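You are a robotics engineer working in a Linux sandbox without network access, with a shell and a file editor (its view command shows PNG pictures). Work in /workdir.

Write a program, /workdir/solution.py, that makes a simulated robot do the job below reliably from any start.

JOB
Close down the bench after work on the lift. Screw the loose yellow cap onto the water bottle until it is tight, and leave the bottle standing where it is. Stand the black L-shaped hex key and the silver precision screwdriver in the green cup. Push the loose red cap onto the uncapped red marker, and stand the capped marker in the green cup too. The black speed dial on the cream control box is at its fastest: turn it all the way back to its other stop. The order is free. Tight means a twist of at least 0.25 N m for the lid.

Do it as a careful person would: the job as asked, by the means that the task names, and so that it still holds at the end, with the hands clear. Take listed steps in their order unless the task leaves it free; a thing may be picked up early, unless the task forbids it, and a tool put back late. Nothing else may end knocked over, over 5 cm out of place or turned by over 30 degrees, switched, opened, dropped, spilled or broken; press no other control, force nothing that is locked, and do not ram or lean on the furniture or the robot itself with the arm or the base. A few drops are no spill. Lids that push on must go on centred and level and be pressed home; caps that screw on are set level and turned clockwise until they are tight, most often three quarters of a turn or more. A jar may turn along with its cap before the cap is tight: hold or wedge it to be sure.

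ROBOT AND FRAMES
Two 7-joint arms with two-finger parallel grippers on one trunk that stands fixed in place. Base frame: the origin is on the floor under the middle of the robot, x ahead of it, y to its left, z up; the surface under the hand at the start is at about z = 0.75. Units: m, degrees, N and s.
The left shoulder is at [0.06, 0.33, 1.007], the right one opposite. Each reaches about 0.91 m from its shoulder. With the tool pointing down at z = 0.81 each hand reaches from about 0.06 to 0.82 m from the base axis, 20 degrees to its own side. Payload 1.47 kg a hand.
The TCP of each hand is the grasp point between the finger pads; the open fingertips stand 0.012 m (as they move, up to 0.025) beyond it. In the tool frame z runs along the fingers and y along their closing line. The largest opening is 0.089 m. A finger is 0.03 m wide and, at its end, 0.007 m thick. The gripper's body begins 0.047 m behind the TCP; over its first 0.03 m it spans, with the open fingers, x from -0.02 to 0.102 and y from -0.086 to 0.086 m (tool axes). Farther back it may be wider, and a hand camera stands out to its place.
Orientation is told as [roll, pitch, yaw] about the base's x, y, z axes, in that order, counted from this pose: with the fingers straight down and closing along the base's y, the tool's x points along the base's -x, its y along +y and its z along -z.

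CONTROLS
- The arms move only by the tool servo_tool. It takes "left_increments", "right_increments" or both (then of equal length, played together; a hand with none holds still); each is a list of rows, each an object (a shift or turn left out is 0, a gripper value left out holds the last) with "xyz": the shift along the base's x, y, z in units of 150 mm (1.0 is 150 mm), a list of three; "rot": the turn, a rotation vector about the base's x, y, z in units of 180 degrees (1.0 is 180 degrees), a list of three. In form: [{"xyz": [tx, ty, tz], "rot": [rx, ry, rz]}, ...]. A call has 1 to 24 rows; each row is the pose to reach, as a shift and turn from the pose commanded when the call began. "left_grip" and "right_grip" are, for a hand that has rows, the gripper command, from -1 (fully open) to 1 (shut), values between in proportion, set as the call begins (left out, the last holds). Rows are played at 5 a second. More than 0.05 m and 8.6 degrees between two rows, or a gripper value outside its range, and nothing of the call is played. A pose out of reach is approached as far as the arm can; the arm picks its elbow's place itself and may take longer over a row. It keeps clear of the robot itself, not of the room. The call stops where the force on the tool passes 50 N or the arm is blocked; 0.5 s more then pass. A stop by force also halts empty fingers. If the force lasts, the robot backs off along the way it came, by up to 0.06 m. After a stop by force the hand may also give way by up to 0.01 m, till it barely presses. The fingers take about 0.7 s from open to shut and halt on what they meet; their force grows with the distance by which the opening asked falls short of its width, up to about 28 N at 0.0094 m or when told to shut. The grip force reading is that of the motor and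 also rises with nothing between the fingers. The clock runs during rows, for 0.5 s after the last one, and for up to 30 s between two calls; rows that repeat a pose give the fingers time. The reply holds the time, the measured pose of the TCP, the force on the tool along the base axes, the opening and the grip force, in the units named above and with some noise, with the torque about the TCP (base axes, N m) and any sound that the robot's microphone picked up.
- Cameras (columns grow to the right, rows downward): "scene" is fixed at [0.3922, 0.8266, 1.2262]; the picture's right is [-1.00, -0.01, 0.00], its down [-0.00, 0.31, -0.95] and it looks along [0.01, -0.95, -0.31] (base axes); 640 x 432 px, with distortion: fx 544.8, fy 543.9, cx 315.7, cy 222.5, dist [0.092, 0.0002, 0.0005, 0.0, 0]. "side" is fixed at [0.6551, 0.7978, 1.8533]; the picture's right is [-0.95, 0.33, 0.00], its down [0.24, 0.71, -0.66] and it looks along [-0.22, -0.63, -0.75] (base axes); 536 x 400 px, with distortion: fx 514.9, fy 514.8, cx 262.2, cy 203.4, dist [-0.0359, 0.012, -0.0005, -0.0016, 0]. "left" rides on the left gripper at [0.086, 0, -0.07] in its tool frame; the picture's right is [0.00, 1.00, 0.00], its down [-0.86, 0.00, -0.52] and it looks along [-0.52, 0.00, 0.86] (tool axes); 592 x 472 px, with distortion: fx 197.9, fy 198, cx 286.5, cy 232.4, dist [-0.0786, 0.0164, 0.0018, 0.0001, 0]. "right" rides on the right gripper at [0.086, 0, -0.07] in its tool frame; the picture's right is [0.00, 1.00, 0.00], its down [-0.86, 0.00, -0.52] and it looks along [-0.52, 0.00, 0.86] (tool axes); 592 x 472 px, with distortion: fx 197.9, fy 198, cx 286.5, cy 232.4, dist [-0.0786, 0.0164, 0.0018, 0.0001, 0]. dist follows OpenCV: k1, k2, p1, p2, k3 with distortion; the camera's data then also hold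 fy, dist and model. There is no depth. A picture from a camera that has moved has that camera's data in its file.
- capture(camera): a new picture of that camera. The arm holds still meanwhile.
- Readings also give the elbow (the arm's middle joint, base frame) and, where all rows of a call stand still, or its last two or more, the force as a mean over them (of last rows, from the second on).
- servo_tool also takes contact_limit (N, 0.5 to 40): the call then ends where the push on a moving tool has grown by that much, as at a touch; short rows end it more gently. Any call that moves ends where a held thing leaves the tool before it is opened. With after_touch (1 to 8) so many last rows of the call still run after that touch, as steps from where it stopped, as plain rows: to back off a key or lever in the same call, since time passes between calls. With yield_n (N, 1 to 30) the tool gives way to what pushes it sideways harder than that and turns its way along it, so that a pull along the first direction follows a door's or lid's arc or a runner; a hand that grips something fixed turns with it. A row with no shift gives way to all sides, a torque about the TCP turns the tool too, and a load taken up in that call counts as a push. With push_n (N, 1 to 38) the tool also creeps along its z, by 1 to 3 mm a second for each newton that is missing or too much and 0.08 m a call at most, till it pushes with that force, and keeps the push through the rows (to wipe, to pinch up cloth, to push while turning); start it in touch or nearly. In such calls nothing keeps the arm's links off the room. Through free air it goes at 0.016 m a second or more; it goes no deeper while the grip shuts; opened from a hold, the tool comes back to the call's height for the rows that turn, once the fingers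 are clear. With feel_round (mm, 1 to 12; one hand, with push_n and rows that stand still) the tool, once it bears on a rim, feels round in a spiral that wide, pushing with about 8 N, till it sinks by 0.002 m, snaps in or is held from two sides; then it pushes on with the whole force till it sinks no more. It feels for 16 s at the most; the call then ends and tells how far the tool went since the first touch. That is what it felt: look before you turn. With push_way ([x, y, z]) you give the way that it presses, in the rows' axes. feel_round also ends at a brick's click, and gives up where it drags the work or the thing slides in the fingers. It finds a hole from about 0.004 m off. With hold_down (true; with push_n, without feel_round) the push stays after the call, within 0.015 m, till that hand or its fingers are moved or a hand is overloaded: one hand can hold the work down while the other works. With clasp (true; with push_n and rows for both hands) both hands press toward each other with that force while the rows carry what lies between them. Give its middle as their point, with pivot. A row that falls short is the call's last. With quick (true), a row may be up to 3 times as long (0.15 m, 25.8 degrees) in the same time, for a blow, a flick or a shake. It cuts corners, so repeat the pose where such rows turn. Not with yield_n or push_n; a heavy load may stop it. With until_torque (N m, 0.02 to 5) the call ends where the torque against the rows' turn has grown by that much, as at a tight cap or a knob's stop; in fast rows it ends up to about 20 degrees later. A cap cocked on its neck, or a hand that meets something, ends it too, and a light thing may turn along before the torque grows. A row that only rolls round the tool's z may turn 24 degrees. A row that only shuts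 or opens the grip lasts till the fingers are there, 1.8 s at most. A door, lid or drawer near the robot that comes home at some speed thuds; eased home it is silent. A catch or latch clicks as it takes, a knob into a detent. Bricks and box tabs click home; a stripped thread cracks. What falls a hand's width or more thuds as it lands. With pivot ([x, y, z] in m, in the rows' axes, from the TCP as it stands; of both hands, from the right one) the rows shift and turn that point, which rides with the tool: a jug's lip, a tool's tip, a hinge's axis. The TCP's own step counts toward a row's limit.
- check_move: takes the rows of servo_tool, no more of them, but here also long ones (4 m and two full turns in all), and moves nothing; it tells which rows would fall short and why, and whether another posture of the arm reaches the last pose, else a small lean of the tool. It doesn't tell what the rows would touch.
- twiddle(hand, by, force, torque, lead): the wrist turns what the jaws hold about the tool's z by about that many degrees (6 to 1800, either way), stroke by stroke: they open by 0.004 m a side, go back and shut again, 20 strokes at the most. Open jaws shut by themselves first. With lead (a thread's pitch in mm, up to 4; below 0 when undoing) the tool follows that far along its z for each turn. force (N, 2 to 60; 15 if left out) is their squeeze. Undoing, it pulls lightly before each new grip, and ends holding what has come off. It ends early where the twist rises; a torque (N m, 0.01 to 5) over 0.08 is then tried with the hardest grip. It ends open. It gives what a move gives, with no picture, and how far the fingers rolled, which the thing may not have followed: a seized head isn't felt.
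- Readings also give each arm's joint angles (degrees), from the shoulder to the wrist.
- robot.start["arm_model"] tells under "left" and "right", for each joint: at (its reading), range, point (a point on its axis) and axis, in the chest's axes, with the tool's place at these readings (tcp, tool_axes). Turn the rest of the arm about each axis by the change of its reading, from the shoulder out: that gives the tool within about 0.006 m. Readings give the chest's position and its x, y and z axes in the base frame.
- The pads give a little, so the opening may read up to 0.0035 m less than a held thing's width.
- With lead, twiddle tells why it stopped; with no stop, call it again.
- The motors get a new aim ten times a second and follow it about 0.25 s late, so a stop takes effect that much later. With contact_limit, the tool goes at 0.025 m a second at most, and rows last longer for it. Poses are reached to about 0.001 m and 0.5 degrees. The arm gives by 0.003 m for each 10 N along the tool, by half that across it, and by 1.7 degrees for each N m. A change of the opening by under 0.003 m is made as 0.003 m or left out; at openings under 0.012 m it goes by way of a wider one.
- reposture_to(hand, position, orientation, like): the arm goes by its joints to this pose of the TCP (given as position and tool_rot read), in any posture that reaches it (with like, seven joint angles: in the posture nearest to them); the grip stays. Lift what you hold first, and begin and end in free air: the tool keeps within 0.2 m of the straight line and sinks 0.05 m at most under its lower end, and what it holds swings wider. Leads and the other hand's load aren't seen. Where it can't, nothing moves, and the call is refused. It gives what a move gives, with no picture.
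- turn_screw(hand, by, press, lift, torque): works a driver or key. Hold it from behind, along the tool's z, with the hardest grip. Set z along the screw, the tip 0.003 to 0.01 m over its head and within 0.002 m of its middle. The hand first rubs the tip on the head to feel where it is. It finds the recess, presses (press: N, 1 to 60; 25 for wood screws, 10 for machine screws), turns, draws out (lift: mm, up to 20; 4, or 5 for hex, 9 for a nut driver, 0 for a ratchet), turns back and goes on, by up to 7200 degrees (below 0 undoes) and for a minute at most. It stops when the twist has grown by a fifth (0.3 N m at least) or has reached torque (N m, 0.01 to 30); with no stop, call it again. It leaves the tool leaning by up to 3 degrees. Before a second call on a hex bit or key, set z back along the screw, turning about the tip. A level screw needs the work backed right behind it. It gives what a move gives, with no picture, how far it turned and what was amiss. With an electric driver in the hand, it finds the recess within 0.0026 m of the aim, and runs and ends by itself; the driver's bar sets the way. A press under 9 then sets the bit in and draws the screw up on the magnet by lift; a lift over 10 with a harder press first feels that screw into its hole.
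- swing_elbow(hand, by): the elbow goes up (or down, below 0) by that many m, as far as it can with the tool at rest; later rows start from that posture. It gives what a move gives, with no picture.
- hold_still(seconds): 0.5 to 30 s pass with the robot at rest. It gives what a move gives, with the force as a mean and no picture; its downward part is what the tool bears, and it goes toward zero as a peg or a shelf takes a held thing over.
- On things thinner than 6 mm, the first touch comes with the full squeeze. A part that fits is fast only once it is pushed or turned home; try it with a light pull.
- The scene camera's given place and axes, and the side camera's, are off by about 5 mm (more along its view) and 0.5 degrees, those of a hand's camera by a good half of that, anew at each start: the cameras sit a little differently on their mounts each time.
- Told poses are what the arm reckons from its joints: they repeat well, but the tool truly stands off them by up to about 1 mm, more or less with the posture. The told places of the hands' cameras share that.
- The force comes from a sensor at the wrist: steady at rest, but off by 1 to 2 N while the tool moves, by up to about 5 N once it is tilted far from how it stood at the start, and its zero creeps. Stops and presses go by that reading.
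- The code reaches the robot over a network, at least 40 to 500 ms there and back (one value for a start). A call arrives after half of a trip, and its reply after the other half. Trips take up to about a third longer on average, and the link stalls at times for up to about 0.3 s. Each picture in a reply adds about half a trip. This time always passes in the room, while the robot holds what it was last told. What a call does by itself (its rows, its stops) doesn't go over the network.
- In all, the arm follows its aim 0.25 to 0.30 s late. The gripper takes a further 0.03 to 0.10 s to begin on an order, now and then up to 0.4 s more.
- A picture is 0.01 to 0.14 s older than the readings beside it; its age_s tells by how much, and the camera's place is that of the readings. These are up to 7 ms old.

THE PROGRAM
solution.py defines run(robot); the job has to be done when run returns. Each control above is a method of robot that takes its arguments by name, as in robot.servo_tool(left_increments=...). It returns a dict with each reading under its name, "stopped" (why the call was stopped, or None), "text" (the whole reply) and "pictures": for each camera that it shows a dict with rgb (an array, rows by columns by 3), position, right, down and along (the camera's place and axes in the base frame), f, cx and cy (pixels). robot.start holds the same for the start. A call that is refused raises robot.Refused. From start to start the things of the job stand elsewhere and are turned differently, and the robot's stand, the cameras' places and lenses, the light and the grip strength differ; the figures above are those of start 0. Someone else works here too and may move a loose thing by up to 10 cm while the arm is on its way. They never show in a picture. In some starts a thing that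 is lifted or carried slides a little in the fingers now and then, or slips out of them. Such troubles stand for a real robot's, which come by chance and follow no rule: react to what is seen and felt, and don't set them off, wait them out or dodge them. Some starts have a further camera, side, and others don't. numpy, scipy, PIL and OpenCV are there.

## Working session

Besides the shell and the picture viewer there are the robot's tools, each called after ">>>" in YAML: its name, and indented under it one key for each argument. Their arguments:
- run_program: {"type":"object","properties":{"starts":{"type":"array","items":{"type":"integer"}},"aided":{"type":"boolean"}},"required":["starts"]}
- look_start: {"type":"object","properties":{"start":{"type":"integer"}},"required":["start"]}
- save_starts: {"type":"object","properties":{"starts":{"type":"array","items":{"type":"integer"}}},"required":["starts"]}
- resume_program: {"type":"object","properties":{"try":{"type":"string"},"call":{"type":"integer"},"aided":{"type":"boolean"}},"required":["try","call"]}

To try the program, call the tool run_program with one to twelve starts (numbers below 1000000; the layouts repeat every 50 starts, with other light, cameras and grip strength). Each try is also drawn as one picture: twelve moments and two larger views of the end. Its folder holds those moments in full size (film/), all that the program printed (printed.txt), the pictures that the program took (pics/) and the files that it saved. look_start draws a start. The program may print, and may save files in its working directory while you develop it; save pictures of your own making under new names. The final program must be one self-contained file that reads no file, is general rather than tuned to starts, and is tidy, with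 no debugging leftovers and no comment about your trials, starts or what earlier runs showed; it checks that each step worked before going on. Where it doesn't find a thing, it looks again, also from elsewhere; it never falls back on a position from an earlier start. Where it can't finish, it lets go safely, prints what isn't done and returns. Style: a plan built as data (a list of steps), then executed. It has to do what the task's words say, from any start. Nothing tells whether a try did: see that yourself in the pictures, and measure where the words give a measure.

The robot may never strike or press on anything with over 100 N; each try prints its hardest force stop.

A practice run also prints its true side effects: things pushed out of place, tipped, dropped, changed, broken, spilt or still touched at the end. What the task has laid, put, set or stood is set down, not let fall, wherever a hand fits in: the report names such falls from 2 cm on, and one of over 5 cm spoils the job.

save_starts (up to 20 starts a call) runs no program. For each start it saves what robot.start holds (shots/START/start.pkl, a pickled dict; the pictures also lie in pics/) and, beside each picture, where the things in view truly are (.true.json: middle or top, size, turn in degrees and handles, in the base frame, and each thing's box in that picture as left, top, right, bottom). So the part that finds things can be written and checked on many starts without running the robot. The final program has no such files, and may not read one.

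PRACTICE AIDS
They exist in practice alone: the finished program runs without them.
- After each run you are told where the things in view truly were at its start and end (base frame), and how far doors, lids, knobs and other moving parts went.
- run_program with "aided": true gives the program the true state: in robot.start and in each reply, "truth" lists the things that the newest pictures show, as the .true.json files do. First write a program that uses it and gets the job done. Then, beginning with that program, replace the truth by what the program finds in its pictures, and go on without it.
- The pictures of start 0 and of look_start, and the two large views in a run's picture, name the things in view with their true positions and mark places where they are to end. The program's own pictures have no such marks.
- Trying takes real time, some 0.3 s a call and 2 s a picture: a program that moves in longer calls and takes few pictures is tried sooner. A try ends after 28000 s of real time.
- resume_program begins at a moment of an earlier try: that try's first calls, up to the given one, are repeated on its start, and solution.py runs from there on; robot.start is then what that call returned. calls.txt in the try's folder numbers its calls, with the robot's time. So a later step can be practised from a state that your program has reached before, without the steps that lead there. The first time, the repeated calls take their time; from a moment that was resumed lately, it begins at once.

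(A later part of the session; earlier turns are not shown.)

```bash
cd /workdir; cat src/d_motion.py
```

```text
# ---------------------------------------------------------------- the robot's controls

class Rig:
    """The robot's controls and readings, in terms of poses."""

    def __init__(self, robot):
        self.robot, self.state, self.heard = robot, dict(robot.start), ""
        self.arms = {hand: Arm(robot.start, hand) for hand in HANDS}

    def call(self, name, **arguments):
        try:
            reply = getattr(self.robot, name)(**arguments)
        except self.robot.Refused as refusal:
            raise Trouble(f"{name} was refused: {refusal}") from None
        self.state.update(reply)
        self.heard += str(reply.get("heard", ""))
        return reply

    def pose(self, hand):
        return reading_to_pose(self.state[hand + "_position"], self.state[hand + "_tool_rot"])

    def joints(self, hand):
        return np.radians(self.state[hand + "_joint angles"])

    def opening(self, hand):
        return self.state[hand + "_opening"]

    def force(self, hand):
        return np.array(self.state[hand + "_ft_force"])

    def moment(self, hand):
        return np.array(self.state[hand + "_moment"])

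    def picture(self, hand):
        return self.call("capture", camera=hand)["pictures"][hand]

    def play(self, hand, path, opening=None, **options):
        """Plays the poses as rows, and tells why if it was stopped on the way."""
        if opening is not None:
            options[hand + "_grip"] = float(np.clip(1 - 2 * opening / FULL_OPEN, -1, 1))
        base = self.pose(hand)
        for first in range(0, len(path), 24):
            poses = path[first:first + 24]
            options[hand + "_increments"] = [{"xyz": (shift / 0.15).tolist(), "rot": (spin / np.pi).tolist()}
                                             for shift, spin in zip(*difference(base, poses))]
            stopped = self.call("servo_tool", **options)["stopped"]
            if stopped:
                return stopped
            base = poses[-1]
        return ""

    def reposture(self, hand, T, posture):
        position, orientation = pose_to_reading(T)
        return self.call("reposture_to", hand=hand, position=position, orientation=orientation,
                         like=np.degrees(posture).tolist())["stopped"]

    def spheres(self, hand):
        """Spheres that fill the arm and its hand."""
        return np.concatenate([moved_spheres(self.pose(hand), gripper_spheres(self.opening(hand))),
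                               self.arms[hand].link_spheres(self.joints(hand)[None])[0]])


# ---------------------------------------------------------------- keeping clear

ALOFT = 1.15            # from this height of the TCP on, an arm may swing freely over all that is on the bench


def skin(spheres, count=120):
    """Points all over the spheres; one without a radius is a point."""
    height = np.linspace(-1, 1, count)[:, None]
    ball = heading(137.508 * np.arange(count)) * np.sqrt(1 - height ** 2) + height * Z
    thick = spheres[spheres[:, 3] > 0]
    skins = thick[:, None, :3] + thick[:, None, 3:] * ball
    return np.concatenate([spheres[spheres[:, 3] == 0, :3], skins.reshape(-1, 3)])


def least_gap(first, second):
    """The least gap between two sets of spheres, for each pair of stacked sets."""
    distance = np.linalg.norm(first[..., :, None, :3] - second[..., None, :, :3], axis=-1)
    return (distance - first[..., :, None, 3] - second[..., None, :, 3]).min((-1, -2))


class Space:
    """What one arm has to keep clear of, with its fingers at some opening and maybe a load between them."""

    def __init__(self, arm, obstacles, opening, load=None):
        self.arm, self.tree = arm, cKDTree(obstacles, balanced_tree=False)
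        self.hand = gripper_spheres(opening)
        self.body = self.hand[self.hand[:, 3] > 0.01]
        self.all = self.hand if load is None else np.concatenate([self.hand, load])

    def gaps(self, spheres):
        distance = self.tree.query(spheres[..., :3], distance_upper_bound=0.12)[0]
        return np.minimum(distance - spheres[..., 3], 0.04).min(-1)

    def hand_gaps(self, poses):
        """The gap round the hand and its load; fingers and load may reach down to the bench."""
        body = moved_spheres(poses, self.body)
        over_bench = body[..., 2] - body[..., 3] - TABLE
        from_base = np.linalg.norm(body[..., :2] - self.arm.shoulder[:2], axis=-1) - body[..., 3] - 0.09
        return np.minimum(self.gaps(moved_spheres(poses, self.all)), np.minimum(over_bench, from_base).min(-1))

    def link_gaps(self, postures):
        links = self.arm.link_spheres(postures)
        return np.minimum(self.gaps(links), (links[..., 2] - links[..., 3]).min(-1) - TABLE)

    def lowest(self, poses):
        spheres = moved_spheres(poses, self.all)
        return (spheres[..., 2] - spheres[..., 3]).min(-1)

    def merits(self, poses, need=0.004):
        """How roomy and comfortable each pose is for the arm; minus infinity where it can't be used."""
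        merits, gaps = np.full(len(poses), -np.inf), self.hand_gaps(poses)
        free = np.flatnonzero(gaps > need)
        if len(free):
            postures, comfort = self.arm.solve(poses[free])
            usable = (comfort > 0) & (self.link_gaps(postures) > 0.015)
            merits[free[usable]] = (120 * np.minimum(gaps[free], 0.014) + 3 * np.minimum(comfort, 0.35))[usable]
        return merits

    def is_free(self, path, need):
        fine = [between(A, B, 0.012, 4.0) for A, B in zip(path, path[1:])]
        return self.hand_gaps(np.concatenate([path, *fine])).min() >= need

    def passage(self, posture, *paths):
        """The arm's postures along the paths, or None if it would not get through or its links would touch."""
        postures = self.arm.follow(posture, np.concatenate(paths))
        need = min(0.01, self.link_gaps(posture[None])[0] - 0.003)
        return postures if postures is not None and self.link_gaps(postures).min() > need else None

    def joint_path(self, start, end):
        """Rows that take the arm evenly by its joints from one posture to another."""
        poses = self.arm.forward(np.linspace(start, end, 300))[0]
        shift, spin = difference(poses[:-1], poses[1:])
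        length = np.cumsum(np.maximum(np.linalg.norm(shift, axis=1) / 0.04, np.linalg.norm(spin, axis=1) / 0.125))
        marks = np.linspace(0, length[-1], 2 + int(length[-1]))[1:]
        return poses[1 + np.minimum(np.searchsorted(length, marks), len(length) - 1)]

    def route(self, start, posture, goal, onward, most_drift):
        """Rows up, across and down to the goal, from where the arm can go onward; None if there are none.

        The servo lets the elbow drift round on the way; it may end that far (radians) from its top.
        """
        def raised(T, level, pull):
            rise = max(0.0, level - self.lowest(T))
            return shifted(T, rise * Z + min(pull, rise) * unit((self.arm.shoulder - T[:3, 3]) * (1, 1, 0)))

        ends = self.hand_gaps(np.array([start, goal]))
        needs, floor = np.minimum(ends - 0.002, 0.004), min(self.lowest(start), self.lowest(goal)) - 0.01
        across = 0.02 if len(self.all) == len(self.hand) else 0.03
        for level, pull in [(0.0, 0.0), *itertools.product((0.82, 0.9, 1.0, 1.06, 1.14), (0.0, 0.1))]:
            up, over = raised(start, level, pull), raised(goal, level, pull)
            rise, fall = between(start, up), between(over, goal)
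            if not (self.is_free(np.array([start, up]), needs[0]) and self.is_free(np.array([over, goal]), needs[1])):
                continue
            risen, (wanted, comfort) = self.arm.follow(posture, rise), self.arm.solve(over[None])
            if risen is None or comfort[0] < -0.1:
                continue
            short = np.linalg.norm(difference(up, over)[0]) < 0.04
            need = min(across, self.hand_gaps(np.array([up, over])).min() - 0.002) if short else across
            for middle in (between(up, over), self.joint_path(risen[-1], wanted[0])):
                if self.lowest(middle).min() < floor or not self.is_free(np.array([up, *middle]), max(need, 0.002)):
                    continue
                path = np.array([*rise, up, *middle, over, *fall, goal])
                postures = self.passage(posture, path, onward)
                arrived = None if postures is None else postures[len(path) - 1]
                if arrived is not None and self.arm.comfort(arrived) > -0.03 and abs(arrived[2]) < most_drift:
                    return path
        return None

    def way_aloft(self, T, posture):
        """Rows from T to where the arm may swing freely, and its posture there; None if there are none."""
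        need, inward = min(self.hand_gaps(T) - 0.002, 0.004), (self.arm.shoulder - T[:3, 3]) * (1, 1, 0)
        height = ALOFT + max(0.0, np.linalg.norm(self.all[len(self.hand):, :3], axis=1).max(initial=0.0) - 0.11)
        upright = Rotation.align_vectors([-Z], [T[:3, 2]])[0].as_rotvec()
        for first, pull, part in itertools.product((0.08, 0.2, 0.02), (0.0, 0.5, 1.0), (0.0, 0.5, 1.0)):
            low = shifted(T, first * Z)
            place = low[:3, 3] + pull * (inward - 0.4 * unit(inward)) + max(0.0, height - low[2, 3]) * Z
            high = pose(place, Rotation.from_rotvec(part * upright).as_matrix() @ T[:3, :3])
            path = np.array([T, *between(T, low), *between(low, high)])
            if self.is_free(path, need) and self.is_free(between(low, high)[-2:], 0.035):
                postures = self.passage(posture, path)
                if postures is not None:
                    return path, postures[-1]
        return None

    def detour(self, start, posture, goal, onward):
        """Rows aloft, a posture to swing into there, and rows from it down to the goal; None if there are none."""
        wanted, comfort = self.arm.solve(goal[None])
        if comfort[0] > -0.03 and self.passage(wanted[0], goal[None], onward) is not None:
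            down = self.way_aloft(goal, wanted[0])
            up = down and self.way_aloft(start, posture)
            if up:
                return up[0], down[1], down[0][::-1]
        return None


def best_first(merits, count):
    order = np.argsort(-merits)[:count]
    return order[np.isfinite(merits[order])]


def straddle(point, camera_side, lean, roll, opening, gap):
    """Tool poses with the fingers astride a level bar through the point, their lowest corner at the height gap.

    The bar runs toward camera_side; the fingers lean along it and roll round it.
    """
    camera_side, lean, roll = np.broadcast_arrays(camera_side, lean, roll)
    upright = turn(Z, camera_side) @ turn(X, roll)
    T = upright @ tool((0, 0, 0), 0.0, lean)
    anchor = np.stack([-0.015 * np.clip(lean / 15, -1, 1), 0 * lean, 0 * lean + fingertip(opening)], -1)
    T = shifted(T, point - (T[..., :3, :3] @ anchor[..., None])[..., 0])
    lowest = apply(T, finger_corners(opening))[..., 2].min(-1)
    return shifted(T, upright[..., :3, 2] * ((gap - lowest) / upright[..., 2, 2])[..., None])
```

```bash
cd /workdir; cat src/e_bench.py
```

```text
# ---------------------------------------------------------------- what is where, and getting about

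PARKED = {hand: tool((0.3, 0.52 * SIDE[hand], 1.08), 70.0 * SIDE[hand]) for hand in HANDS}
LOOKOUTS = [((0.42, 0.3, 1.05), 80.0), ((0.55, 0.16, 1.05), 10.0), ((0.36, 0.12, 1.05), 120.0),
            ((0.56, 0.4, 1.05), 30.0), ((0.33, 0.42, 1.05), -40.0), ((0.42, 0.1, 1.05), -30.0)]
HOVER = 0.07
TALL = ("bottle", "closed bottle", "cup")
WIDTHS = {"lid": 2 * LID_RADIUS, "cap": 2 * PEN_RADIUS, "marker": 2 * PEN_RADIUS, "capped marker": 2 * PEN_RADIUS,
          "key": 2 * KEY_RADIUS, "screwdriver": 2 * DRIVER_RADIUS}


def near(T, name, reach=0.14):
    x, y, _ = at(T, SHAPES[name].middle)
    return x - reach, x + reach, y - reach, y + reach


def apart(name, A, B):
    """How far the thing's outline lies apart between two of its poses."""
    return np.linalg.norm(apply(A, SHAPES[name].outline) - apply(B, SHAPES[name].outline), axis=1).max()


class Bench:
    """Keeps track of the things, looks at them and moves the hands among them."""

    def __init__(self, robot):
        self.rig, self.random = Rig(robot), np.random.default_rng(0)
        self.loose = ["cup", "box", "bottle", "marker", "lid", "cap", "screwdriver", "key"]
        self.things, self.in_cup, self.held, self.fallen = {}, {}, {}, set()
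        self.top, self.clutter, self.wood = None, np.zeros((0, 3)), dict.fromkeys(HANDS, WOOD)
        self.first_pictures = {hand: [robot.start["pictures"][hand]] for hand in HANDS}
        self.mounts = {hand: np.linalg.inv(self.rig.pose(hand)) @ told_camera(self.first_pictures[hand][0])
                       for hand in HANDS}
        self.first_stances = [self.stance(hand, self.first_pictures[hand][0]) for hand in HANDS]

    def carrier(self, name):
        return next((hand for hand, (load, _) in self.held.items() if load == name), None)

    def carried(self, hand):
        return self.rig.pose(hand) @ self.held[hand][1]

    def poses(self):
        """Where each thing is whose place is known."""
        in_cup = {name: self.things["cup"] @ T for name, T in self.in_cup.items() if "cup" in self.things}
        return {**self.things, **in_cup, **{name: self.carried(hand) for hand, (name, _) in self.held.items()}}

    def missing(self):
        return [name for name in self.loose if name not in self.poses() and name not in self.in_cup]

    def join(self, first, second, whole):
        """Notes that two things have become one."""
        self.loose = [name for name in self.loose if name not in (first, second)] + [whole]
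        self.things.pop(second, None)
        if first in self.things:
            self.things[whole] = self.things.pop(first)

    # ---- looking

    def stance(self, hand, picture):
        """A picture with the pose of its hand, and the pieces of that hand and of the other arm."""
        own, other = ([apply(self.rig.pose(h), piece) for piece in gripper_outlines(self.rig.opening(h))]
                      for h in (hand, OTHER[hand]))
        spheres = self.rig.spheres(OTHER[hand])
        other += [skin(sphere[None] * (1, 1, 1, 1.15), 40) for sphere in spheres[spheres[:, 3] > 0.02]]
        return hand, picture, self.rig.pose(hand), own, other

    def view(self, hand, picture, T, own, other):
        view = View(picture, T @ self.mounts[hand], self.wood[hand], other).hiding(before=own)
        view.cues()
        self.wood[hand] = view.wood
        if self.top is not None:
            view.back_with(self.top)
        return view

    def look(self, hand):
        return self.view(*self.stance(hand, self.rig.picture(hand)))

    def without_others(self, views, name=None, *beside):
        """The views without the robot and the known things, as far as they can hide or resemble the one named."""
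        poses, cues, cleared = self.poses(), SHAPES[name].cues if name else (), []
        parts = [(part.cue, apply(T, part.outline)) for other, T in poses.items()
                 if other != name and other not in beside for part in SHAPES[other].parts]
        for view in views:
            far = view.depth(apply(poses[name], SHAPES[name].outline)).mean() if name in poses else np.inf
            alike, before, behind = [], [], []
            for cue, piece in parts + [("", piece) for piece in view.other_arm]:
                (alike if cue in cues else behind if view.depth(piece).min() > far else before).append(piece)
            cleared.append(view.hiding(alike, before, behind))
        return cleared

    def refit(self, name, views, *beside):
        """Finds a thing again at or near its last place; forgets it if it is not there."""
        views, last = self.without_others(views, name, *beside), self.things.pop(name)
        T = search(name, views, near(last, name), last)
        if T is not None:
            self.things[name] = T
        return T

    def notice_changes(self, views, *but):
        """Follows any thing that the views show to have left its place."""
        for name, last in list(self.things.items()):
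            shape = SHAPES[name]
            clear = [] if name in but else self.without_others(views, name)
            if (any(patch.shares.min() > 0.5 for patch in patches_of(shape, last, clear, 0.9))
                    and match_of(shape, last, clear, 1.6) < 0.6 * shape.least_match):
                T = search(name, clear, near(last, name), last)
                self.things[name] = last if T is None else T

    def lookout_stances(self, lookout):
        (x, y, z), camera_side = lookout
        stances = []
        for hand in HANDS:
            goal = tool((x, y * SIDE[hand], z), camera_side * SIDE[hand])
            if hand not in self.held and self.go(hand, goal[None], FULL_OPEN) is not None:
                stances.append(self.stance(hand, self.rig.picture(hand)))
        return stances

    def first_views(self):
        """Looks over the bench, and learns from that how the cameras sit and where the bench ends."""
        stances = self.first_stances + self.lookout_stances(LOOKOUTS[0]) + self.lookout_stances(LOOKOUTS[1])
        for hand in HANDS:
            pictures = [picture for h, picture, *_ in stances if h == hand]
            self.mounts[hand] = find_mount(pictures, self.mounts[hand], self.rig.opening(hand))
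        views = [self.view(*stance) for stance in stances]
        self.top = find_bench_top(self.without_others(views))
        for view in views:
            view.back_with(self.top)
        return views

    def survey(self):
        """Looks from one place after another until every loose thing is found."""
        first = self.top is None
        views, lookouts = (self.first_views(), LOOKOUTS[2:]) if first else ([], LOOKOUTS)
        for lookout in [None] * first + lookouts:
            if lookout:
                views += [self.view(*stance) for stance in self.lookout_stances(lookout)]
                self.notice_changes(views[-2:])
            for name in self.missing() if views else []:
                T = search(name, self.without_others(views, name))
                if T is not None:
                    self.things[name] = T
            if not self.missing():
                break
        if first:
            self.clutter = find_clutter(self.without_others(views))

    def locate(self, name):
        if name not in self.things:
            self.survey()
        if name not in self.things:
            raise Trouble(f"the {name} is not to be seen")
        return self.things[name]

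    def watch(self, hand, point, leans, distances, merit_of=None):
        """A view of the point from this hand, or None; merit_of tells how good each direction of sight is."""
        sides, lean, distance = self.random.uniform(*np.transpose([(-180, 180), leans, distances]), (400, 3)).T
        poses = tool(point, sides, lean) @ pose(-distance[:, None] * Z)
        eyes = at(poses, self.mounts[hand][:3, 3])
        sights = unit(point - eyes)
        merits = self.space(hand).merits(poses, 0.03) - 8 * distance + (merit_of(sights) if merit_of else 0.0)
        tall = [self.rig.spheres(OTHER[hand])] + [moved_spheres(T, SHAPES[name].spheres[::20])
                                                  for name, T in self.things.items() if name in TALL]
        rays = np.pad(np.linspace(eyes, point, 8, axis=1)[:, :5], ((0, 0), (0, 0), (0, 1)))
        merits -= 4 * (least_gap(rays, np.concatenate(tall)) < 0.02)
        behind = point + sights * (TABLE - point[2]) / np.minimum(sights[:, 2:], -0.01)
        merits -= 3 * ~lies_within(self.top, behind, min(0.08, point[2] - TABLE))
        return None if self.go(hand, poses[best_first(merits, 6)], 0.06) is None else self.look(hand)

    def refit_load(self, hand, views, *beside):
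        """Finds how the load really sits: it can have slid between the pads, or turned on them."""
        name, grip = self.held[hand]
        shape, T, views = SHAPES[name], self.rig.pose(hand), self.without_others(views, name, *beside)
        pinch = pose((0, 0, fingertip(WIDTHS[name]) - 0.008))
        x, y, z = T[:3, :3].T

        def fit(slid):
            fitted = refine(shape, T @ slid, views, (0.002 * x, 0.0008 * y, 0.002 * z),
                            (0.008 * x, 0.05 * y, 0.008 * z), (np.linalg.inv(slid) @ pinch)[:3, 3])
            return match_of(shape, fitted, views), np.linalg.inv(T) @ fitted

        match, slid = fit(grip)
        if match < 0.8:
            slides = [pinch @ pose((dx, 0, dz)) @ turn(Y, angle) @ np.linalg.inv(pinch) @ grip
                      for dx, dz in ((0, 0), (-0.008, 0), (0.008, 0), (0, 0.008), (0, -0.008))
                      for angle in (0, -8, 8, -17, 17, -28, 28, -40, 40)]
            other = fit(max(slides, key=lambda slide: match_of(shape, T @ slide, views, 2.0)))
            match, slid = other if other[0] > match + 0.1 else (match, slid)
        if match > 0.7 * shape.least_match:
            self.held[hand] = name, slid
        return match

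    # ---- moving

    def space(self, hand, leave_out=(), opening=None, loaded=True):
        """What this hand has to keep clear of, but for the things or the other hand that are left out."""
        name, grip = self.held.get(hand, (None, None))
        base = [(*self.rig.arms[OTHER[hand]].shoulder[:2], z, 0.085) for z in np.arange(0.8, 1.05, 0.05)]
        spheres = [moved_spheres(T, SHAPES[thing].spheres) for thing, T in self.poses().items()
                   if thing not in leave_out and thing != name]
        spheres += [base] + ([] if OTHER[hand] in leave_out else [self.rig.spheres(OTHER[hand])])
        load = None
        if name and loaded:
            load = moved_spheres(grip, SHAPES[name].spheres[::1 + len(SHAPES[name].spheres) // 60])
        return Space(self.rig.arms[hand], np.concatenate([skin(np.concatenate(spheres)), self.clutter]),
                     self.rig.opening(hand) if opening is None else opening, load)

    def check_loads(self):
        for hand, (name, _) in list(self.held.items()):
            if self.rig.opening(hand) < 0.45 * WIDTHS[name]:
                del self.held[hand]
                self.fallen.add(name)
                self.rig.call("hold_still", seconds=3.0)
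                raise Trouble(f"the {name} slipped from the fingers")

    def play(self, hand, path, opening=None, **options):
        """Moves a hand, and makes sure afterwards that neither hand has lost its load."""
        stopped = self.rig.play(hand, path, opening, **options)
        self.check_loads()
        return stopped

    def line(self, hand, goal, opening=None, step=0.04, **options):
        path = between(self.rig.pose(hand), goal, step)
        return self.play(hand, np.concatenate([path, path[-1:]]), opening, **options)

    def shift(self, hand, by, **options):
        return self.line(hand, shifted(self.rig.pose(hand), by), **options)

    def fingers(self, hand, opening):
        self.play(hand, self.rig.pose(hand)[None], opening)

    def release(self, hand, by=0.012):
        self.held.pop(hand, None)
        self.fingers(hand, self.rig.opening(hand) + by)

    def press(self, hand, way, force, rows=1, **options):
        self.play(hand, np.array([self.rig.pose(hand)] * rows), push_n=force, push_way=list(way), **options)

    def travel(self, hand, space, goal, onward, opening, most_drift):
        """Goes to the goal by rows, or with no most_drift by way of a swing aloft; False if there is no way."""
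        start, posture = self.rig.pose(hand), self.rig.joints(hand)
        if most_drift:
            path = space.route(start, posture, goal, onward, most_drift)
            if path is None:
                return False
            stopped = self.play(hand, path, opening)
        else:
            legs = space.detour(start, posture, goal, onward)
            if legs is None:
                return False
            stopped = self.play(hand, legs[0], opening) or self.rig.reposture(hand, legs[2][0], legs[1])
            self.check_loads()
            stopped = stopped or self.play(hand, np.concatenate([legs[2][1:], goal[None]]))
        shift, spin = difference(self.rig.pose(hand), goal)
        if stopped or np.linalg.norm(shift) > 0.008 or np.linalg.norm(spin) > 0.07:
            raise Trouble(f"the {hand} hand did not get through: {stopped or 'it fell short'}")
        return True

    def go(self, hand, goals, opening=None, onward=lambda k: np.zeros((0, 4, 4))):
        """Takes the hand to the first of the goals to which there is a way; gives its number, or None."""
        space = self.space(hand, opening=opening)
        manners = [(np.pi,), (None,)] if hand in self.held else [(1.0, None), (np.pi,)]
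        for drifts, k in itertools.product(manners, range(len(goals))):
            if any(self.travel(hand, space, goals[k], onward(k), opening, drift) for drift in drifts):
                return k
        return None

    def park(self, hand):
        if np.linalg.norm(difference(self.rig.pose(hand), PARKED[hand])[0]) > 0.1:
            self.go(hand, shifted(PARKED[hand], np.array([0 * Z, 0.08 * Z, 0.08 * X])))

    def make_way(self, hand, point):
        """Leaves room for the other hand to work at the point. A load stays low, and well over the bench."""
        if hand not in self.held:
            return self.park(hand)
        space, now = self.space(hand), self.rig.pose(hand)
        x, y, spin = self.random.uniform((0.42, -0.1, -180), (0.64, 0.5, 180), (500, 3)).T
        poses = pose(np.stack([x, y * SIDE[hand], 0 * x], -1)) @ turn(Z, spin) @ pose(rotation=now[:3, :3])
        poses = np.concatenate([now[None], shifted(poses, (TABLE + HOVER - space.lowest(poses))[:, None] * Z)])
        lane = np.pad(np.linspace(self.rig.arms[OTHER[hand]].shoulder, point, 8), ((0, 0), (0, 1)))
        room = least_gap(moved_spheres(poses, space.all) * (1, 1, 0, 1), lane * (1, 1, 0, 1))
        shift, spin = difference(now, poses)
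        merits = (space.merits(poses, 0.03) + 40 * np.minimum(room, 0.2) - 3 * np.linalg.norm(shift, axis=1)
                  - 0.4 * np.linalg.norm(spin, axis=1) - 3 * ~lies_within(self.top, poses[:, :3, 3], 0.13))
        if room[0] < 0.18 and merits.argmax() > 0:
            self.go(hand, poses[best_first(merits, 4)])
```

```bash
cd /workdir; cat src/f_handling.py
```

```text
# ---------------------------------------------------------------- picking up and setting down

@dataclass
class Hold:
    """How a lying thing may be taken: the least, best and most of each measure."""
    along: tuple            # the place on its axis
    lean: tuple             # the fingers' lean toward its free end, degrees
    free_end: float         # 1 or -1: the way along its axis to the end that sticks out of the hand
    roll: float = 12.0


HOLDS = {
    "key": [Hold((0.077, 0.084, 0.087), (36.0, 47.0, 56.0), -1.0, roll=0.0),
            Hold((0.011, 0.012, 0.015), (36.0, 45.0, 52.0), 1.0, roll=0.0)],
    "screwdriver": [Hold((0.01, 0.028, 0.045), (0.0, 30.0, 52.0), 1.0)],
    "marker": [Hold((0.012, 0.036, 0.052), (-15.0, 10.0, 45.0), 1.0)],
    "capped marker": [Hold((0.008, 0.015, 0.024), (20.0, 42.0, 55.0), 1.0),
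                      Hold((0.111, 0.12, 0.127), (20.0, 42.0, 55.0), -1.0)],
    "cap": [Hold((0.03, 0.037, 0.042), (15.0, 35.0, 55.0), -1.0)],
    "lid": [Hold((0.013, 0.014, 0.015), (50.0, 55.0, 58.0), -1.0, roll=0.0)],
}
UPRIGHT_HOLDS = {"lid": (0.0055, 50.0), "cap": (0.023, 25.0)}       # the fingertips' height, the most lean
PLAY = 0.016                                                        # by which the fingers open wider than a thing
HOLLOW = 0.2                                                        # the least hollowness of an open end


def centred(grip):
    """The grip after the pads have brought the thing's axis into the plane between them."""
    axis, point = grip[:3, 2], at(grip, (0, 0, max(0.0, -grip[:3, 3] @ grip[:3, 2])))
    hinge = unit(np.cross(axis, axis * (1, 0, 1)) + 1e-12)
    return shifted(turned(grip, point, hinge, np.degrees(abs(np.arcsin(axis[1])))), -point[1] * Y)


def awkwardness(T):
    """How far a tool pose is from pointing down with its fingers side by side."""
    return T[2, 2] + 2 * abs(T[2, 1])


class Handler(Bench):
    """Takes things from the bench and sets them down on it."""

    def grasps(self, name, T, anyhow=False, count=500):
        """Tool poses that take the resting thing, and how well each agrees with its hold."""
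        random = self.random
        if not SHAPES[name].has_heading(T):
            height, most = UPRIGHT_HOLDS[name]
            lean = random.uniform(-25, most, count) * (random.random(count) < 0.6)
            if T[2, 2] < 0:
                lean, height = random.uniform(50, 58, count), height - 0.003
            poses = straddle(T[:3, 3], random.uniform(-180, 180, count), lean, 0.0, WIDTHS[name], TABLE + height)
            return poses, -0.05 * abs(lean)
        holds, length = HOLDS[name], np.ptp(SHAPES[name].outline[:, 2])
        if anyhow and length > 0.04:
            along = (0.012, 0.5 * length, min(length - 0.008, 0.11))
            holds = [Hold(along, (0.0, 0.0, 52.0), end, holds[0].roll) for end in (1.0, -1.0)]
        poses, merits = [], []
        for rank, hold in enumerate(holds):
            along, lean = random.triangular(*hold.along, count), random.uniform(hold.lean[0], hold.lean[2], count)
            roll = hold.roll * random.uniform(-1, 1, count) * (random.random(count) < 0.5)
            poses.append(straddle(T[:3, 3] + along[:, None] * T[:3, 2], bearing(hold.free_end * T[:3, 2]), lean, roll,
                                  WIDTHS[name] + PLAY, TABLE + (0.0018 if name == "key" else 0.003)))
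            merits.append(-25 * abs(along - hold.along[1]) - 0.02 * abs(lean - hold.lean[1]) - 0.06 * abs(roll)
                          - 0.5 * rank)
        return np.concatenate(poses), np.concatenate(merits)

    def choose_grasps(self, name, hands, suits, anyhow):
        """Hands and grasps, the best first; suits tells how well a hand and grip serve what comes next."""
        T, choices = self.locate(name), []
        poses, merits = self.grasps(name, T, anyhow)
        for hand in hands:
            space = self.space(hand, [name, OTHER[hand]], WIDTHS[name] + PLAY)
            total = merits + space.merits(poses)
            best = best_first(total, 40)
            for k in best[np.isfinite(space.merits(shifted(poses[best], HOVER * Z)))][::3]:
                later = suits(hand, np.linalg.inv(poses[k]) @ T) if suits else 0.0
                choices.append((total[k] + later, hand, poses[k]))
        return [choice[1:] for choice in sorted(choices, key=lambda choice: -choice[0]) if np.isfinite(choice[0])]

    def hover_over(self, name, choices):
        """Takes a hand over the thing for one of the grasps; gives the hand and its grip, or None."""
        for hand in dict.fromkeys(hand for hand, _ in choices):
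            self.make_way(OTHER[hand], self.things[name][:3, 3])
            grasps = np.array([grasp for h, grasp in choices if h == hand][:5])
            k = self.go(hand, shifted(grasps, HOVER * Z), WIDTHS[name] + PLAY, lambda k: grasps[k][None])
            if k is not None:
                return hand, np.linalg.inv(grasps[k]) @ self.things[name]
        return None

    def close_in(self, hand, name, grip):
        """Lowers the open fingers round the thing, looking on the way; False if it is no longer there."""
        for height in (0.024, 0.0):
            last, views = self.things[name], [self.look(hand)]
            self.notice_changes(views, name)
            T = self.refit(name, views)
            if T is None or apart(name, last, T) > 0.015:
                return False
            grasp = T @ np.linalg.inv(grip)
            if self.space(hand, [name]).hand_gaps(grasp) < 0.001:
                return False
            self.line(hand, shifted(grasp, (self.rig.pose(hand) - grasp)[2, 3] * Z))
            self.line(hand, shifted(grasp, height * Z), step=0.005 if height else 0.003, contact_limit=4.0)
            if self.rig.pose(hand)[2, 3] > grasp[2, 3] + height + 0.003:
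                return False
        return True

    def grip(self, hand, name):
        """Shuts the fingers on the thing between them; opens them again and gives False if they miss it."""
        if name == "key":
            self.fingers(hand, 0.013)
            self.press(hand, -Z, 5.0, rows=8)
        self.fingers(hand, 0.0)
        if abs(self.rig.opening(hand) - WIDTHS[name]) > min(0.004, 0.4 * WIDTHS[name]):
            self.fingers(hand, WIDTHS[name] + PLAY)
            return False
        self.held[hand] = name, centred(np.linalg.inv(self.rig.pose(hand)) @ self.things.pop(name))
        return True

    def find_mouth(self, name, hands):
        """Looks at the ends of a fallen lid or cap, so that its pose has the open end at the origin."""
        shape, hollows = SHAPES[name], {}
        length, lies = shape.outline[:, 2].max(), shape.has_heading(self.locate(name))
        for height, way in ((0.0, -1.0), (length, 1.0)):
            end, outward = at(self.locate(name), height * Z), way * self.things[name][:3, 2]
            wanted = -unit(outward + 0.6 * Z)
            for hand in sorted(hands, key=lambda hand: -SIDE[hand] * end[1]) if outward[2] > -0.9 else []:
                self.make_way(OTHER[hand], end)
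                view = self.watch(hand, end, (-20, 55), (0.06, 0.14), lambda sights: 12 * sights @ wanted)
                if view and self.refit(name, [view]) is not None:
                    if unit(view.camera[:3, 3] - end) @ outward > 0.4:
                        hollows[way] = hollowness(view, self.things[name], height, WIDTHS[name] / 2)
                    break
        if not hollows or lies != shape.has_heading(self.locate(name)):
            raise Trouble(f"could not look at the ends of the {name}")
        if hollows.get(1.0, HOLLOW) > hollows.get(-1.0, HOLLOW):
            self.things[name] = end_for_end(shape, self.things[name])

    def take(self, name, hands, suits=None, anyhow=False):
        """Picks a thing up, first setting it right way up or in a better place if need be; gives the hand."""
        free = [hand for hand in HANDS if hand not in self.held]
        for _ in range(7):
            if name in self.fallen and name in UPRIGHT_HOLDS and not anyhow:
                self.find_mouth(name, free)
                upward = self.things[name][2, 2]
                if upward < (0.5 if name == "lid" else -0.5):
                    self.set_down(self.take(name, free, anyhow=True), SHAPES[name].rests[int(upward < -0.5)])
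                    continue
            reached = self.hover_over(name, self.choose_grasps(name, hands, suits, anyhow))
            if reached is None and anyhow:
                break
            if reached is None:
                self.set_down(self.take(name, free, anyhow=True))
                continue
            hand, grip = reached
            taken = self.close_in(hand, name, grip) and self.grip(hand, name)
            self.shift(hand, HOVER * Z, step=0.02)
            if taken:
                return hand
        raise Trouble(f"found no way to pick up the {name}")

    def set_down(self, hand, rest=None):
        """Lays the load on a free place in front of the robot from where it is easy to take again."""
        name, grip = self.held[hand]
        shape, count = SHAPES[name], 600
        spins = turn(Z, np.arange(0, 360, 5.0) if shape.round else [0.0])
        rests = [T for rest in (shape.rests if rest is None else [rest]) for T in rest @ spins]
        rest = min(rests, key=lambda rest: awkwardness(rest @ np.linalg.inv(grip)))
        rest = shifted(rest, -at(rest, shape.middle) * (1, 1, 0))
        spots = self.random.uniform((0.42, -0.35, 0.0), (0.62, 0.35, 0.0), (count, 3))
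        moves = pose(spots) @ turn(Z, self.random.uniform(-180, 180, count))
        goals = moves @ rest @ np.linalg.inv(grip)
        space = self.space(hand, [OTHER[hand]], WIDTHS[name] + PLAY)
        room = space.tree.query(apply(moves @ rest, shape.outline[::6]) + 0.02 * Z)[0].min(-1)
        merits = space.merits(goals) + 40 * np.minimum(room, 0.11) - 4 * ~lies_within(self.top, spots, 0.14)
        again, liking = self.grasps(name, rest, count=40)
        best = best_first(merits, 120)
        merits[best] += np.max([self.space(h, [name, OTHER[h]], WIDTHS[name] + PLAY, loaded=False).merits(
            moves[best] @ again[liking.argmax()]) for h in HANDS] + [np.full(len(best), -3.0)], 0)
        best = best[best_first(merits[best], 6)]
        if len(best):
            self.make_way(OTHER[hand], goals[best[0], :3, 3])
        k = self.go(hand, shifted(goals[best], 0.04 * Z), onward=lambda k: goals[best[k]][None])
        if k is None:
            raise Trouble(f"found no place to set down the {name}")
        self.notice_changes([self.look(hand)])
        self.line(hand, shifted(goals[best[k]], -0.004 * Z), step=0.003, contact_limit=3.0)
        self.things[name] = moves[best[k]] @ rest
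        self.release(hand, PLAY)
        self.shift(hand, HOVER * Z, step=0.02)
        self.refit(name, [self.look(hand)])
```

```bash
cd /workdir; sed -n 1,290p src/g_job.py
```

```text
# ---------------------------------------------------------------- the job

TIGHT, TIGHTEN_TO = 0.28, 0.4           # N m on the lid
LEAST_TURN = 100.0                      # a lid that binds within fewer degrees is cocked


def inside_cup(spheres):
    """By how much the spheres, in the cup's frame, keep inside its wall where they are below its rim."""
    height = spheres[..., 2] / CUP_HEIGHT
    room = CUP_FOOT - 0.001 + (CUP_RIM - CUP_FOOT) * height - np.linalg.norm(spheres[..., :2], axis=-1)
    return np.where(height < 1, room - spheres[..., 3], 1.0).min(-1)


def from_cup_wall(spheres):
    height = np.minimum(spheres[..., 2], CUP_HEIGHT)
    beside = CUP_FOOT + (CUP_RIM - CUP_FOOT) * height / CUP_HEIGHT - np.linalg.norm(spheres[..., :2], axis=-1)
    return (np.hypot(beside, spheres[..., 2] - height) - spheres[..., 3]).min(-1)


class Job(Handler):
    """The steps of the job. Each can be begun again after a Trouble."""

    def __init__(self, robot):
        super().__init__(robot)
        self.holder, self.lid_turn, self.dial = None, 0.0, -DIAL_SWING

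    # ---- the bottle

    def over_neck(self, sides):
        """Upright tool poses with the fingers round the lid as it sits on the bottle."""
        height = LID_LOOSE + 0.0045 + fingertip(WIDTHS["lid"])
        return tool(self.things["bottle"][:3, 3] + height * Z, sides)

    def bottle_holds(self, hand):
        """Tool poses that hold the bottle from the side with the neck in view, and their merits; the best first."""
        sides, lean, height = self.random.uniform((-180, 85, 0.118), (180, 91, 0.125), (700, 3)).T
        poses = tool(self.things["bottle"][:3, 3] + height[:, None] * Z, sides, lean) @ pose(-0.007 * Z)
        space, turner = self.space(hand, ["lid", OTHER[hand]], FULL_OPEN, loaded=False), self.rig.arms[OTHER[hand]]
        merits = space.merits(poses) + 0.5 * space.merits(poses @ pose(-0.075 * Z))
        turning = self.over_neck(np.arange(-180.0, 180.0, 30.0))
        postures, comfort = turner.solve(turning)
        turning_arm = np.concatenate([turner.link_spheres(postures)[comfort.argmax()],
                                      moved_spheres(turning, gripper_spheres(0.04)[:7]).reshape(-1, 4)])
        best = best_first(merits, 60 if comfort.max() > 0 else 0)
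        if len(best):
            room = least_gap(space.arm.link_spheres(space.arm.solve(poses[best])[0]), turning_arm)
            merits[best] += np.where(room > 0.02, 15 * np.minimum(room, 0.1), -np.inf) + 3 * min(comfort.max(), 0.35)
        best = best[best_first(merits[best], 8)]
        return poses[best], merits[best]

    def hold_bottle(self, hand):
        for _ in range(4):
            last, holds = self.locate("bottle"), self.bottle_holds(hand)[0]
            befores = holds @ pose(-0.075 * Z)
            self.make_way(OTHER[hand], last[:3, 3])
            k = self.go(hand, shifted(befores, 0.1 * Z), FULL_OPEN, lambda k: np.array([befores[k], holds[k]]))
            if k is None:
                break
            for goal in (befores[k], holds[k]):
                views = [self.look(hand)]
                self.notice_changes(views, "bottle")
                T = self.refit_bottle(views)
                if T is None or apart("bottle", last, T) > 0.015:
                    break
                if self.line(hand, shifted(goal, (T - last)[:3, 3]), step=0.005, contact_limit=4.0):
                    self.line(hand, befores[k], step=0.02)
                    break
            else:
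                self.holder = hand
                self.fingers(hand, 2 * BOTTLE_RADIUS + 0.006)
                self.fingers(hand, 0.0)
                if abs(self.rig.opening(hand) - 2 * BOTTLE_RADIUS) < 0.008:
                    return
                self.free_bottle()
        raise Trouble("found no way to hold the bottle")

    def refit_bottle(self, views):
        """Finds the bottle by its neck where that is near and plain to see, else by all of it."""
        T, match = settle_on_bench(SHAPES["neck"], self.things["bottle"], self.without_others(views, "bottle"))
        if match < SHAPES["neck"].least_match:
            return self.things["bottle"] if self.holder else self.refit("bottle", views)
        self.things["bottle"] = T
        return T

    def free_bottle(self):
        if self.holder:
            hand, self.holder = self.holder, None
            self.fingers(hand, FULL_OPEN)
            self.line(hand, self.rig.pose(hand) @ pose(-0.075 * Z), step=0.02)

    def seats(self, grip, rise):
        """Tool poses that have the lid level over the neck, turned every way."""
        return (shifted(self.things["bottle"], (BOTTLE_HEIGHT + rise) * Z) @ turn(Z, np.arange(0.0, 360.0, 5.0))
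                @ np.linalg.inv(grip))

    def look_at_lid(self, hand):
        views = [self.look(hand), self.look(self.holder)]
        self.refit_bottle(views)
        self.refit_load(hand, views, "bottle")
        return self.carried(hand)

    def sits_well(self, lid):
        offset = lid[:3, 3] - self.things["bottle"][:3, 3]
        return np.linalg.norm(offset[:2]) < 0.003 and offset[2] < LID_LOOSE + 0.003 and lid[2, 2] > 0.993

    def seat_lid(self, hand):
        """Sets the held lid level on the neck and lets go of it."""
        seats = self.seats(self.held[hand][1], 0.015)
        across = abs(seats[:, :3, 0] @ self.rig.pose(self.holder)[:3, 1])
        best = best_first(self.space(hand).merits(seats) + 2 * across, 8)
        if self.go(hand, seats[best], onward=lambda k: shifted(seats[best[k]], -0.025 * Z)[None]) is None:
            raise Trouble("found no way to bring the lid to the bottle")
        for _ in range(3):
            for _ in range(3):
                lid = self.look_at_lid(hand)
                level = frame(self.things["bottle"][:3, 3] + (BOTTLE_HEIGHT + 0.003) * Z, Z, lid[:3, 0])
                self.line(hand, level @ np.linalg.inv(self.held[hand][1]), step=0.004, contact_limit=3.0)
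                if apart("lid", lid, level) < 0.002:
                    break
            self.shift(hand, -0.014 * Z, step=0.0012, contact_limit=3.0)
            if not self.sits_well(self.carried(hand)):
                self.press(hand, -Z, 8.0, feel_round=4.0)
            if self.sits_well(self.look_at_lid(hand)):
                self.things["lid"], self.lid_turn = self.carried(hand), 0.0
                return self.release(hand)
            self.shift(hand, 0.014 * Z, step=0.004)
        raise Trouble("the lid does not sink onto the neck")

    def lid_on_neck(self):
        """The lid's pose if the hand that holds the bottle sees it on the neck, else None."""
        shape, seat = SHAPES["lid"], shifted(self.things["bottle"], (LID_LOOSE + 0.001) * Z)
        self.things["lid"] = seat
        views = self.without_others([self.look(self.holder)], "lid", "bottle")
        views = [view.hiding(alike=pieces_of("neck", self.things["bottle"])[:1]) for view in views]
        self.things["lid"] = refine(shape, seat, views, (0.002 * X, 0.002 * Y, 0.002 * Z), (0.08 * X, 0.08 * Y))
        if match_of(shape, self.things["lid"], views) < shape.least_match:
            del self.things["lid"]
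            self.fallen.add("lid")
        return self.things.get("lid")

    def grip_lid(self, hand):
        """Shuts the upright fingers on the lid on the bottle, with the wrist wound back for a long turn."""
        arm, starts = self.rig.arms[hand], self.over_neck(np.arange(-180.0, 180.0, 5.0))
        postures, comfort = arm.solve(starts)
        best = best_first(np.where(comfort > 0.1, -arm.roll * postures[:, 6], -np.inf), 30)[::3]
        k = self.go(hand, shifted(starts[best], 0.025 * Z), WIDTHS["lid"] + 0.012, lambda k: starts[best[k]][None])
        if k is None or self.line(hand, starts[best[k]], step=0.005, contact_limit=4.0):
            raise Trouble("found no way to grip the lid on the bottle")
        self.fingers(hand, 0.0)
        if abs(self.rig.opening(hand) - WIDTHS["lid"]) > 0.003:
            raise Trouble("the fingers missed the lid on the bottle")

    def turn_lid(self, hand):
        """Turns the gripped lid clockwise as far as the wrist goes; True if it took the torque before that."""
        at_rest = self.rig.moment(hand)[2]
        while True:
            T, left = self.rig.pose(hand), 166 - self.rig.arms[hand].roll * np.degrees(self.rig.joints(hand)[6])
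            if left < 24:
                return False
            rows = turned(T, T[:3, 3], Z, -np.arange(8.0, min(161.0, left), 8.0))
            stopped = self.play(hand, rows, push_n=6.0, until_torque=TIGHTEN_TO)
            turned_by = -np.degrees(difference(T, self.rig.pose(hand))[1][2])
            self.lid_turn += turned_by
            tight = abs(self.rig.moment(hand)[2] - at_rest) >= TIGHT
            if tight or stopped or turned_by < 6:
                return tight

    def lift_lid(self, hand):
        """Turns a gripped lid that does not sit well back, and takes it off."""
        T, lid = self.rig.pose(hand), self.things.pop("lid")
        if 0 < self.lid_turn < 2 * LEAST_TURN:
            self.play(hand, turned(T, T[:3, 3], Z, np.arange(0.0, self.lid_turn + 8, 8.0)))
        self.held[hand] = "lid", centred(np.linalg.inv(T) @ lid)
        self.shift(hand, 0.025 * Z, step=0.004)

    def screw_lid(self, hand):
        """Seats the lid if need be and turns it, stroke by stroke, until it is tight."""
        for _ in range(6):
            if self.carrier("lid"):
                self.seat_lid(hand)
            if self.lid_on_neck() is None:
                raise Trouble("the lid is not on the neck")
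            well = self.sits_well(self.things["lid"])
            self.grip_lid(hand)
            tight = well and self.turn_lid(hand)
            if not well or (tight and self.lid_turn < LEAST_TURN) or (not tight and self.lid_turn > 800):
                self.lift_lid(hand)
                continue
            self.release(hand)
            self.shift(hand, 0.03 * Z)
            if tight:
                return
        raise Trouble("the lid does not get tight")

    def close_bottle(self):
        self.locate("bottle")
        holders = [OTHER[self.carrier("lid")]] if self.carrier("lid") else HANDS
        holder = max(holders, key=lambda hand: max(self.bottle_holds(hand)[1], default=-np.inf) + 0.5 * SIDE[hand])
        hand = OTHER[holder]
        if not self.carrier("lid") and self.locate("lid")[2, 3] < TABLE + 0.1:
            space = self.space(hand, ["lid", holder], WIDTHS["lid"])
            self.take("lid", [hand], lambda _, grip: 0.3 * space.merits(self.seats(grip, 0.0)).max())
        self.hold_bottle(holder)
        self.screw_lid(hand)
        self.join("bottle", "lid", "closed bottle")
        self.free_bottle()

    # ---- the dial

    def dial_strokes(self, hand, count=500):
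        """Paths along which the fingers, astride the dial's bar, turn it past its slow stop; the best first."""
        box, random = self.things["box"], self.random
        lean, back = random.uniform(-15, 52, count), random.choice((0.0, 180.0), count, p=(0.8, 0.2))
        first, last = random.uniform(-22, 22, (2, count)) * random.choice((0.0, 0.5, 1.0), count)
        part, rolls = np.linspace(0, 1, 22)[:, None], np.maximum(abs(first), abs(last))
        sides = bearing(box[:3, 0]) + self.dial + part * (DIAL_SWING + 13 - self.dial) + back
        paths = np.swapaxes(straddle(at(box, (0, 0, DIAL_TOP - 0.005)), sides, lean, first + part * (last - first),
                                     0.018, TABLE + DIAL_TOP - 0.0125), 0, 1)
        space = self.space(hand, [OTHER[hand]], 0.02)
        merits = -0.08 * rolls - 0.01 * abs(lean - 15) - back / 180
        for k, rise in ((0, 0.0), (7, 0.0), (14, 0.0), (-1, 0.0), (0, 0.04), (-1, 0.04)):
            usable = np.isfinite(merits)
            merits[usable] += space.merits(shifted(paths[usable, k], rise * Z), 0.003) / 6
        best = best_first(merits, 6)
        return paths[best], merits[best], rolls[best]

    def read_dial(self, hand):
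        """Looks at the box from where the hand is; False if it is not where it was or the dial can't be read."""
        last, view = self.things["box"], self.look(hand)
        box = self.refit("box", [view])
        angle = None if box is None else dial_angle(box, view)
        self.dial = self.dial if angle is None else angle
        return angle is not None and np.linalg.norm((box - last)[:3, 3]) < 0.012

    def turn_dial(self):
        for _ in range(4):
            last = self.locate("box")
            hand, (paths, _, rolls) = max(((hand, self.dial_strokes(hand)) for hand in HANDS),
                                          key=lambda choice: max(choice[1][1], default=-np.inf))
            self.make_way(OTHER[hand], last[:3, 3])
            k = self.go(hand, shifted(paths[:, 0], 0.04 * Z), 0.03,
                        lambda k: np.array([*paths[k], shifted(paths[k, -1], 0.04 * Z)]))
            if k is None:
                break
            planned = self.dial
            if not self.read_dial(hand) or abs(self.dial - planned) > 10:
                continue
            path, roll = self.things["box"] @ np.linalg.inv(last) @ paths[k], np.radians(rolls[k])
            self.line(hand, shifted(path[0], 0.02 * Z), 0.02)
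            if not self.line(hand, path[0], step=0.003, contact_limit=3.0):
                self.fingers(hand, DIAL_WIDTH * np.cos(roll) + 0.011 * np.sin(roll) + 0.0015)
                self.play(hand, path[1:], until_torque=0.3)
                self.release(hand, 0.011)
            self.shift(hand, 0.04 * Z)
            self.fingers(hand, 0.04)
            if self.read_dial(hand) and self.dial > DIAL_SWING - 7:
                return
        raise Trouble("the dial did not get to its slow stop")

    # ---- the marker

    def meetings(self, marker_hand, cap_hand, count=2500):
        """Poses of the two hands, low over bare bench, with the cap home on the marker; the best first."""
        grips = [np.linalg.inv(self.held[hand][1]) for hand in (marker_hand, cap_hand)]
        side, rise, spin, askew = self.random.uniform((15, 5, -180, -25), (165, 70, 180, 25), (count, 4)).T
        axes = heading(side * SIDE[cap_hand]) * np.cos(np.radians(rise))[:, None] + np.sin(np.radians(rise))[:, None] * Z
        points = self.random.uniform((0.42, -0.28, 0.86), (0.62, 0.28, 1.1), (count, 3))
        joint = frame(points, axes, X)
        cameras = [bearing(at(grip, self.mounts[marker_hand][:3, 3])) for grip in grips]
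        quarter = cameras[0] - cameras[1] + self.random.choice((-90.0, 90.0), count) + askew
        markers = joint @ turn(Z, spin) @ pose(-BARREL_END * Z) @ grips[0]
        caps = joint @ turn(Z, spin + quarter) @ grips[1]
        merits = -0.02 * abs(askew) - 8 * points[:, 2] - 1.5 * markers[:, 2, 2] - 2 * ~lies_within(self.top, points, 0.14)
        for name in set(TALL) & set(self.things):
            merits += 15 * np.minimum(np.linalg.norm((points - self.things[name][:3, 3])[:, :2], axis=1), 0.13)
        for hand, poses in ((marker_hand, markers), (cap_hand, caps), (cap_hand, shifted(caps, 0.05 * axes))):
            usable = np.isfinite(merits)
            merits[usable] += self.space(hand, [OTHER[hand], "marker", "cap"]).merits(poses[usable], 0.035)
        best = best_first(merits, 60)
        if len(best):
            arms = [np.concatenate([moved_spheres(poses[best], gripper_spheres(WIDTHS["cap"])),
                                    self.rig.arms[hand].link_spheres(self.rig.arms[hand].solve(poses[best])[0])], 1)
                    for hand, poses in ((marker_hand, markers), (cap_hand, caps))]
            room = least_gap(*arms)
            merits[best] += np.where(room > 0.008, 100 * np.minimum(room, 0.025), -np.inf)
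        best = best[best_first(merits[best], 5)]
        return markers[best], caps[best], axes[best]
```

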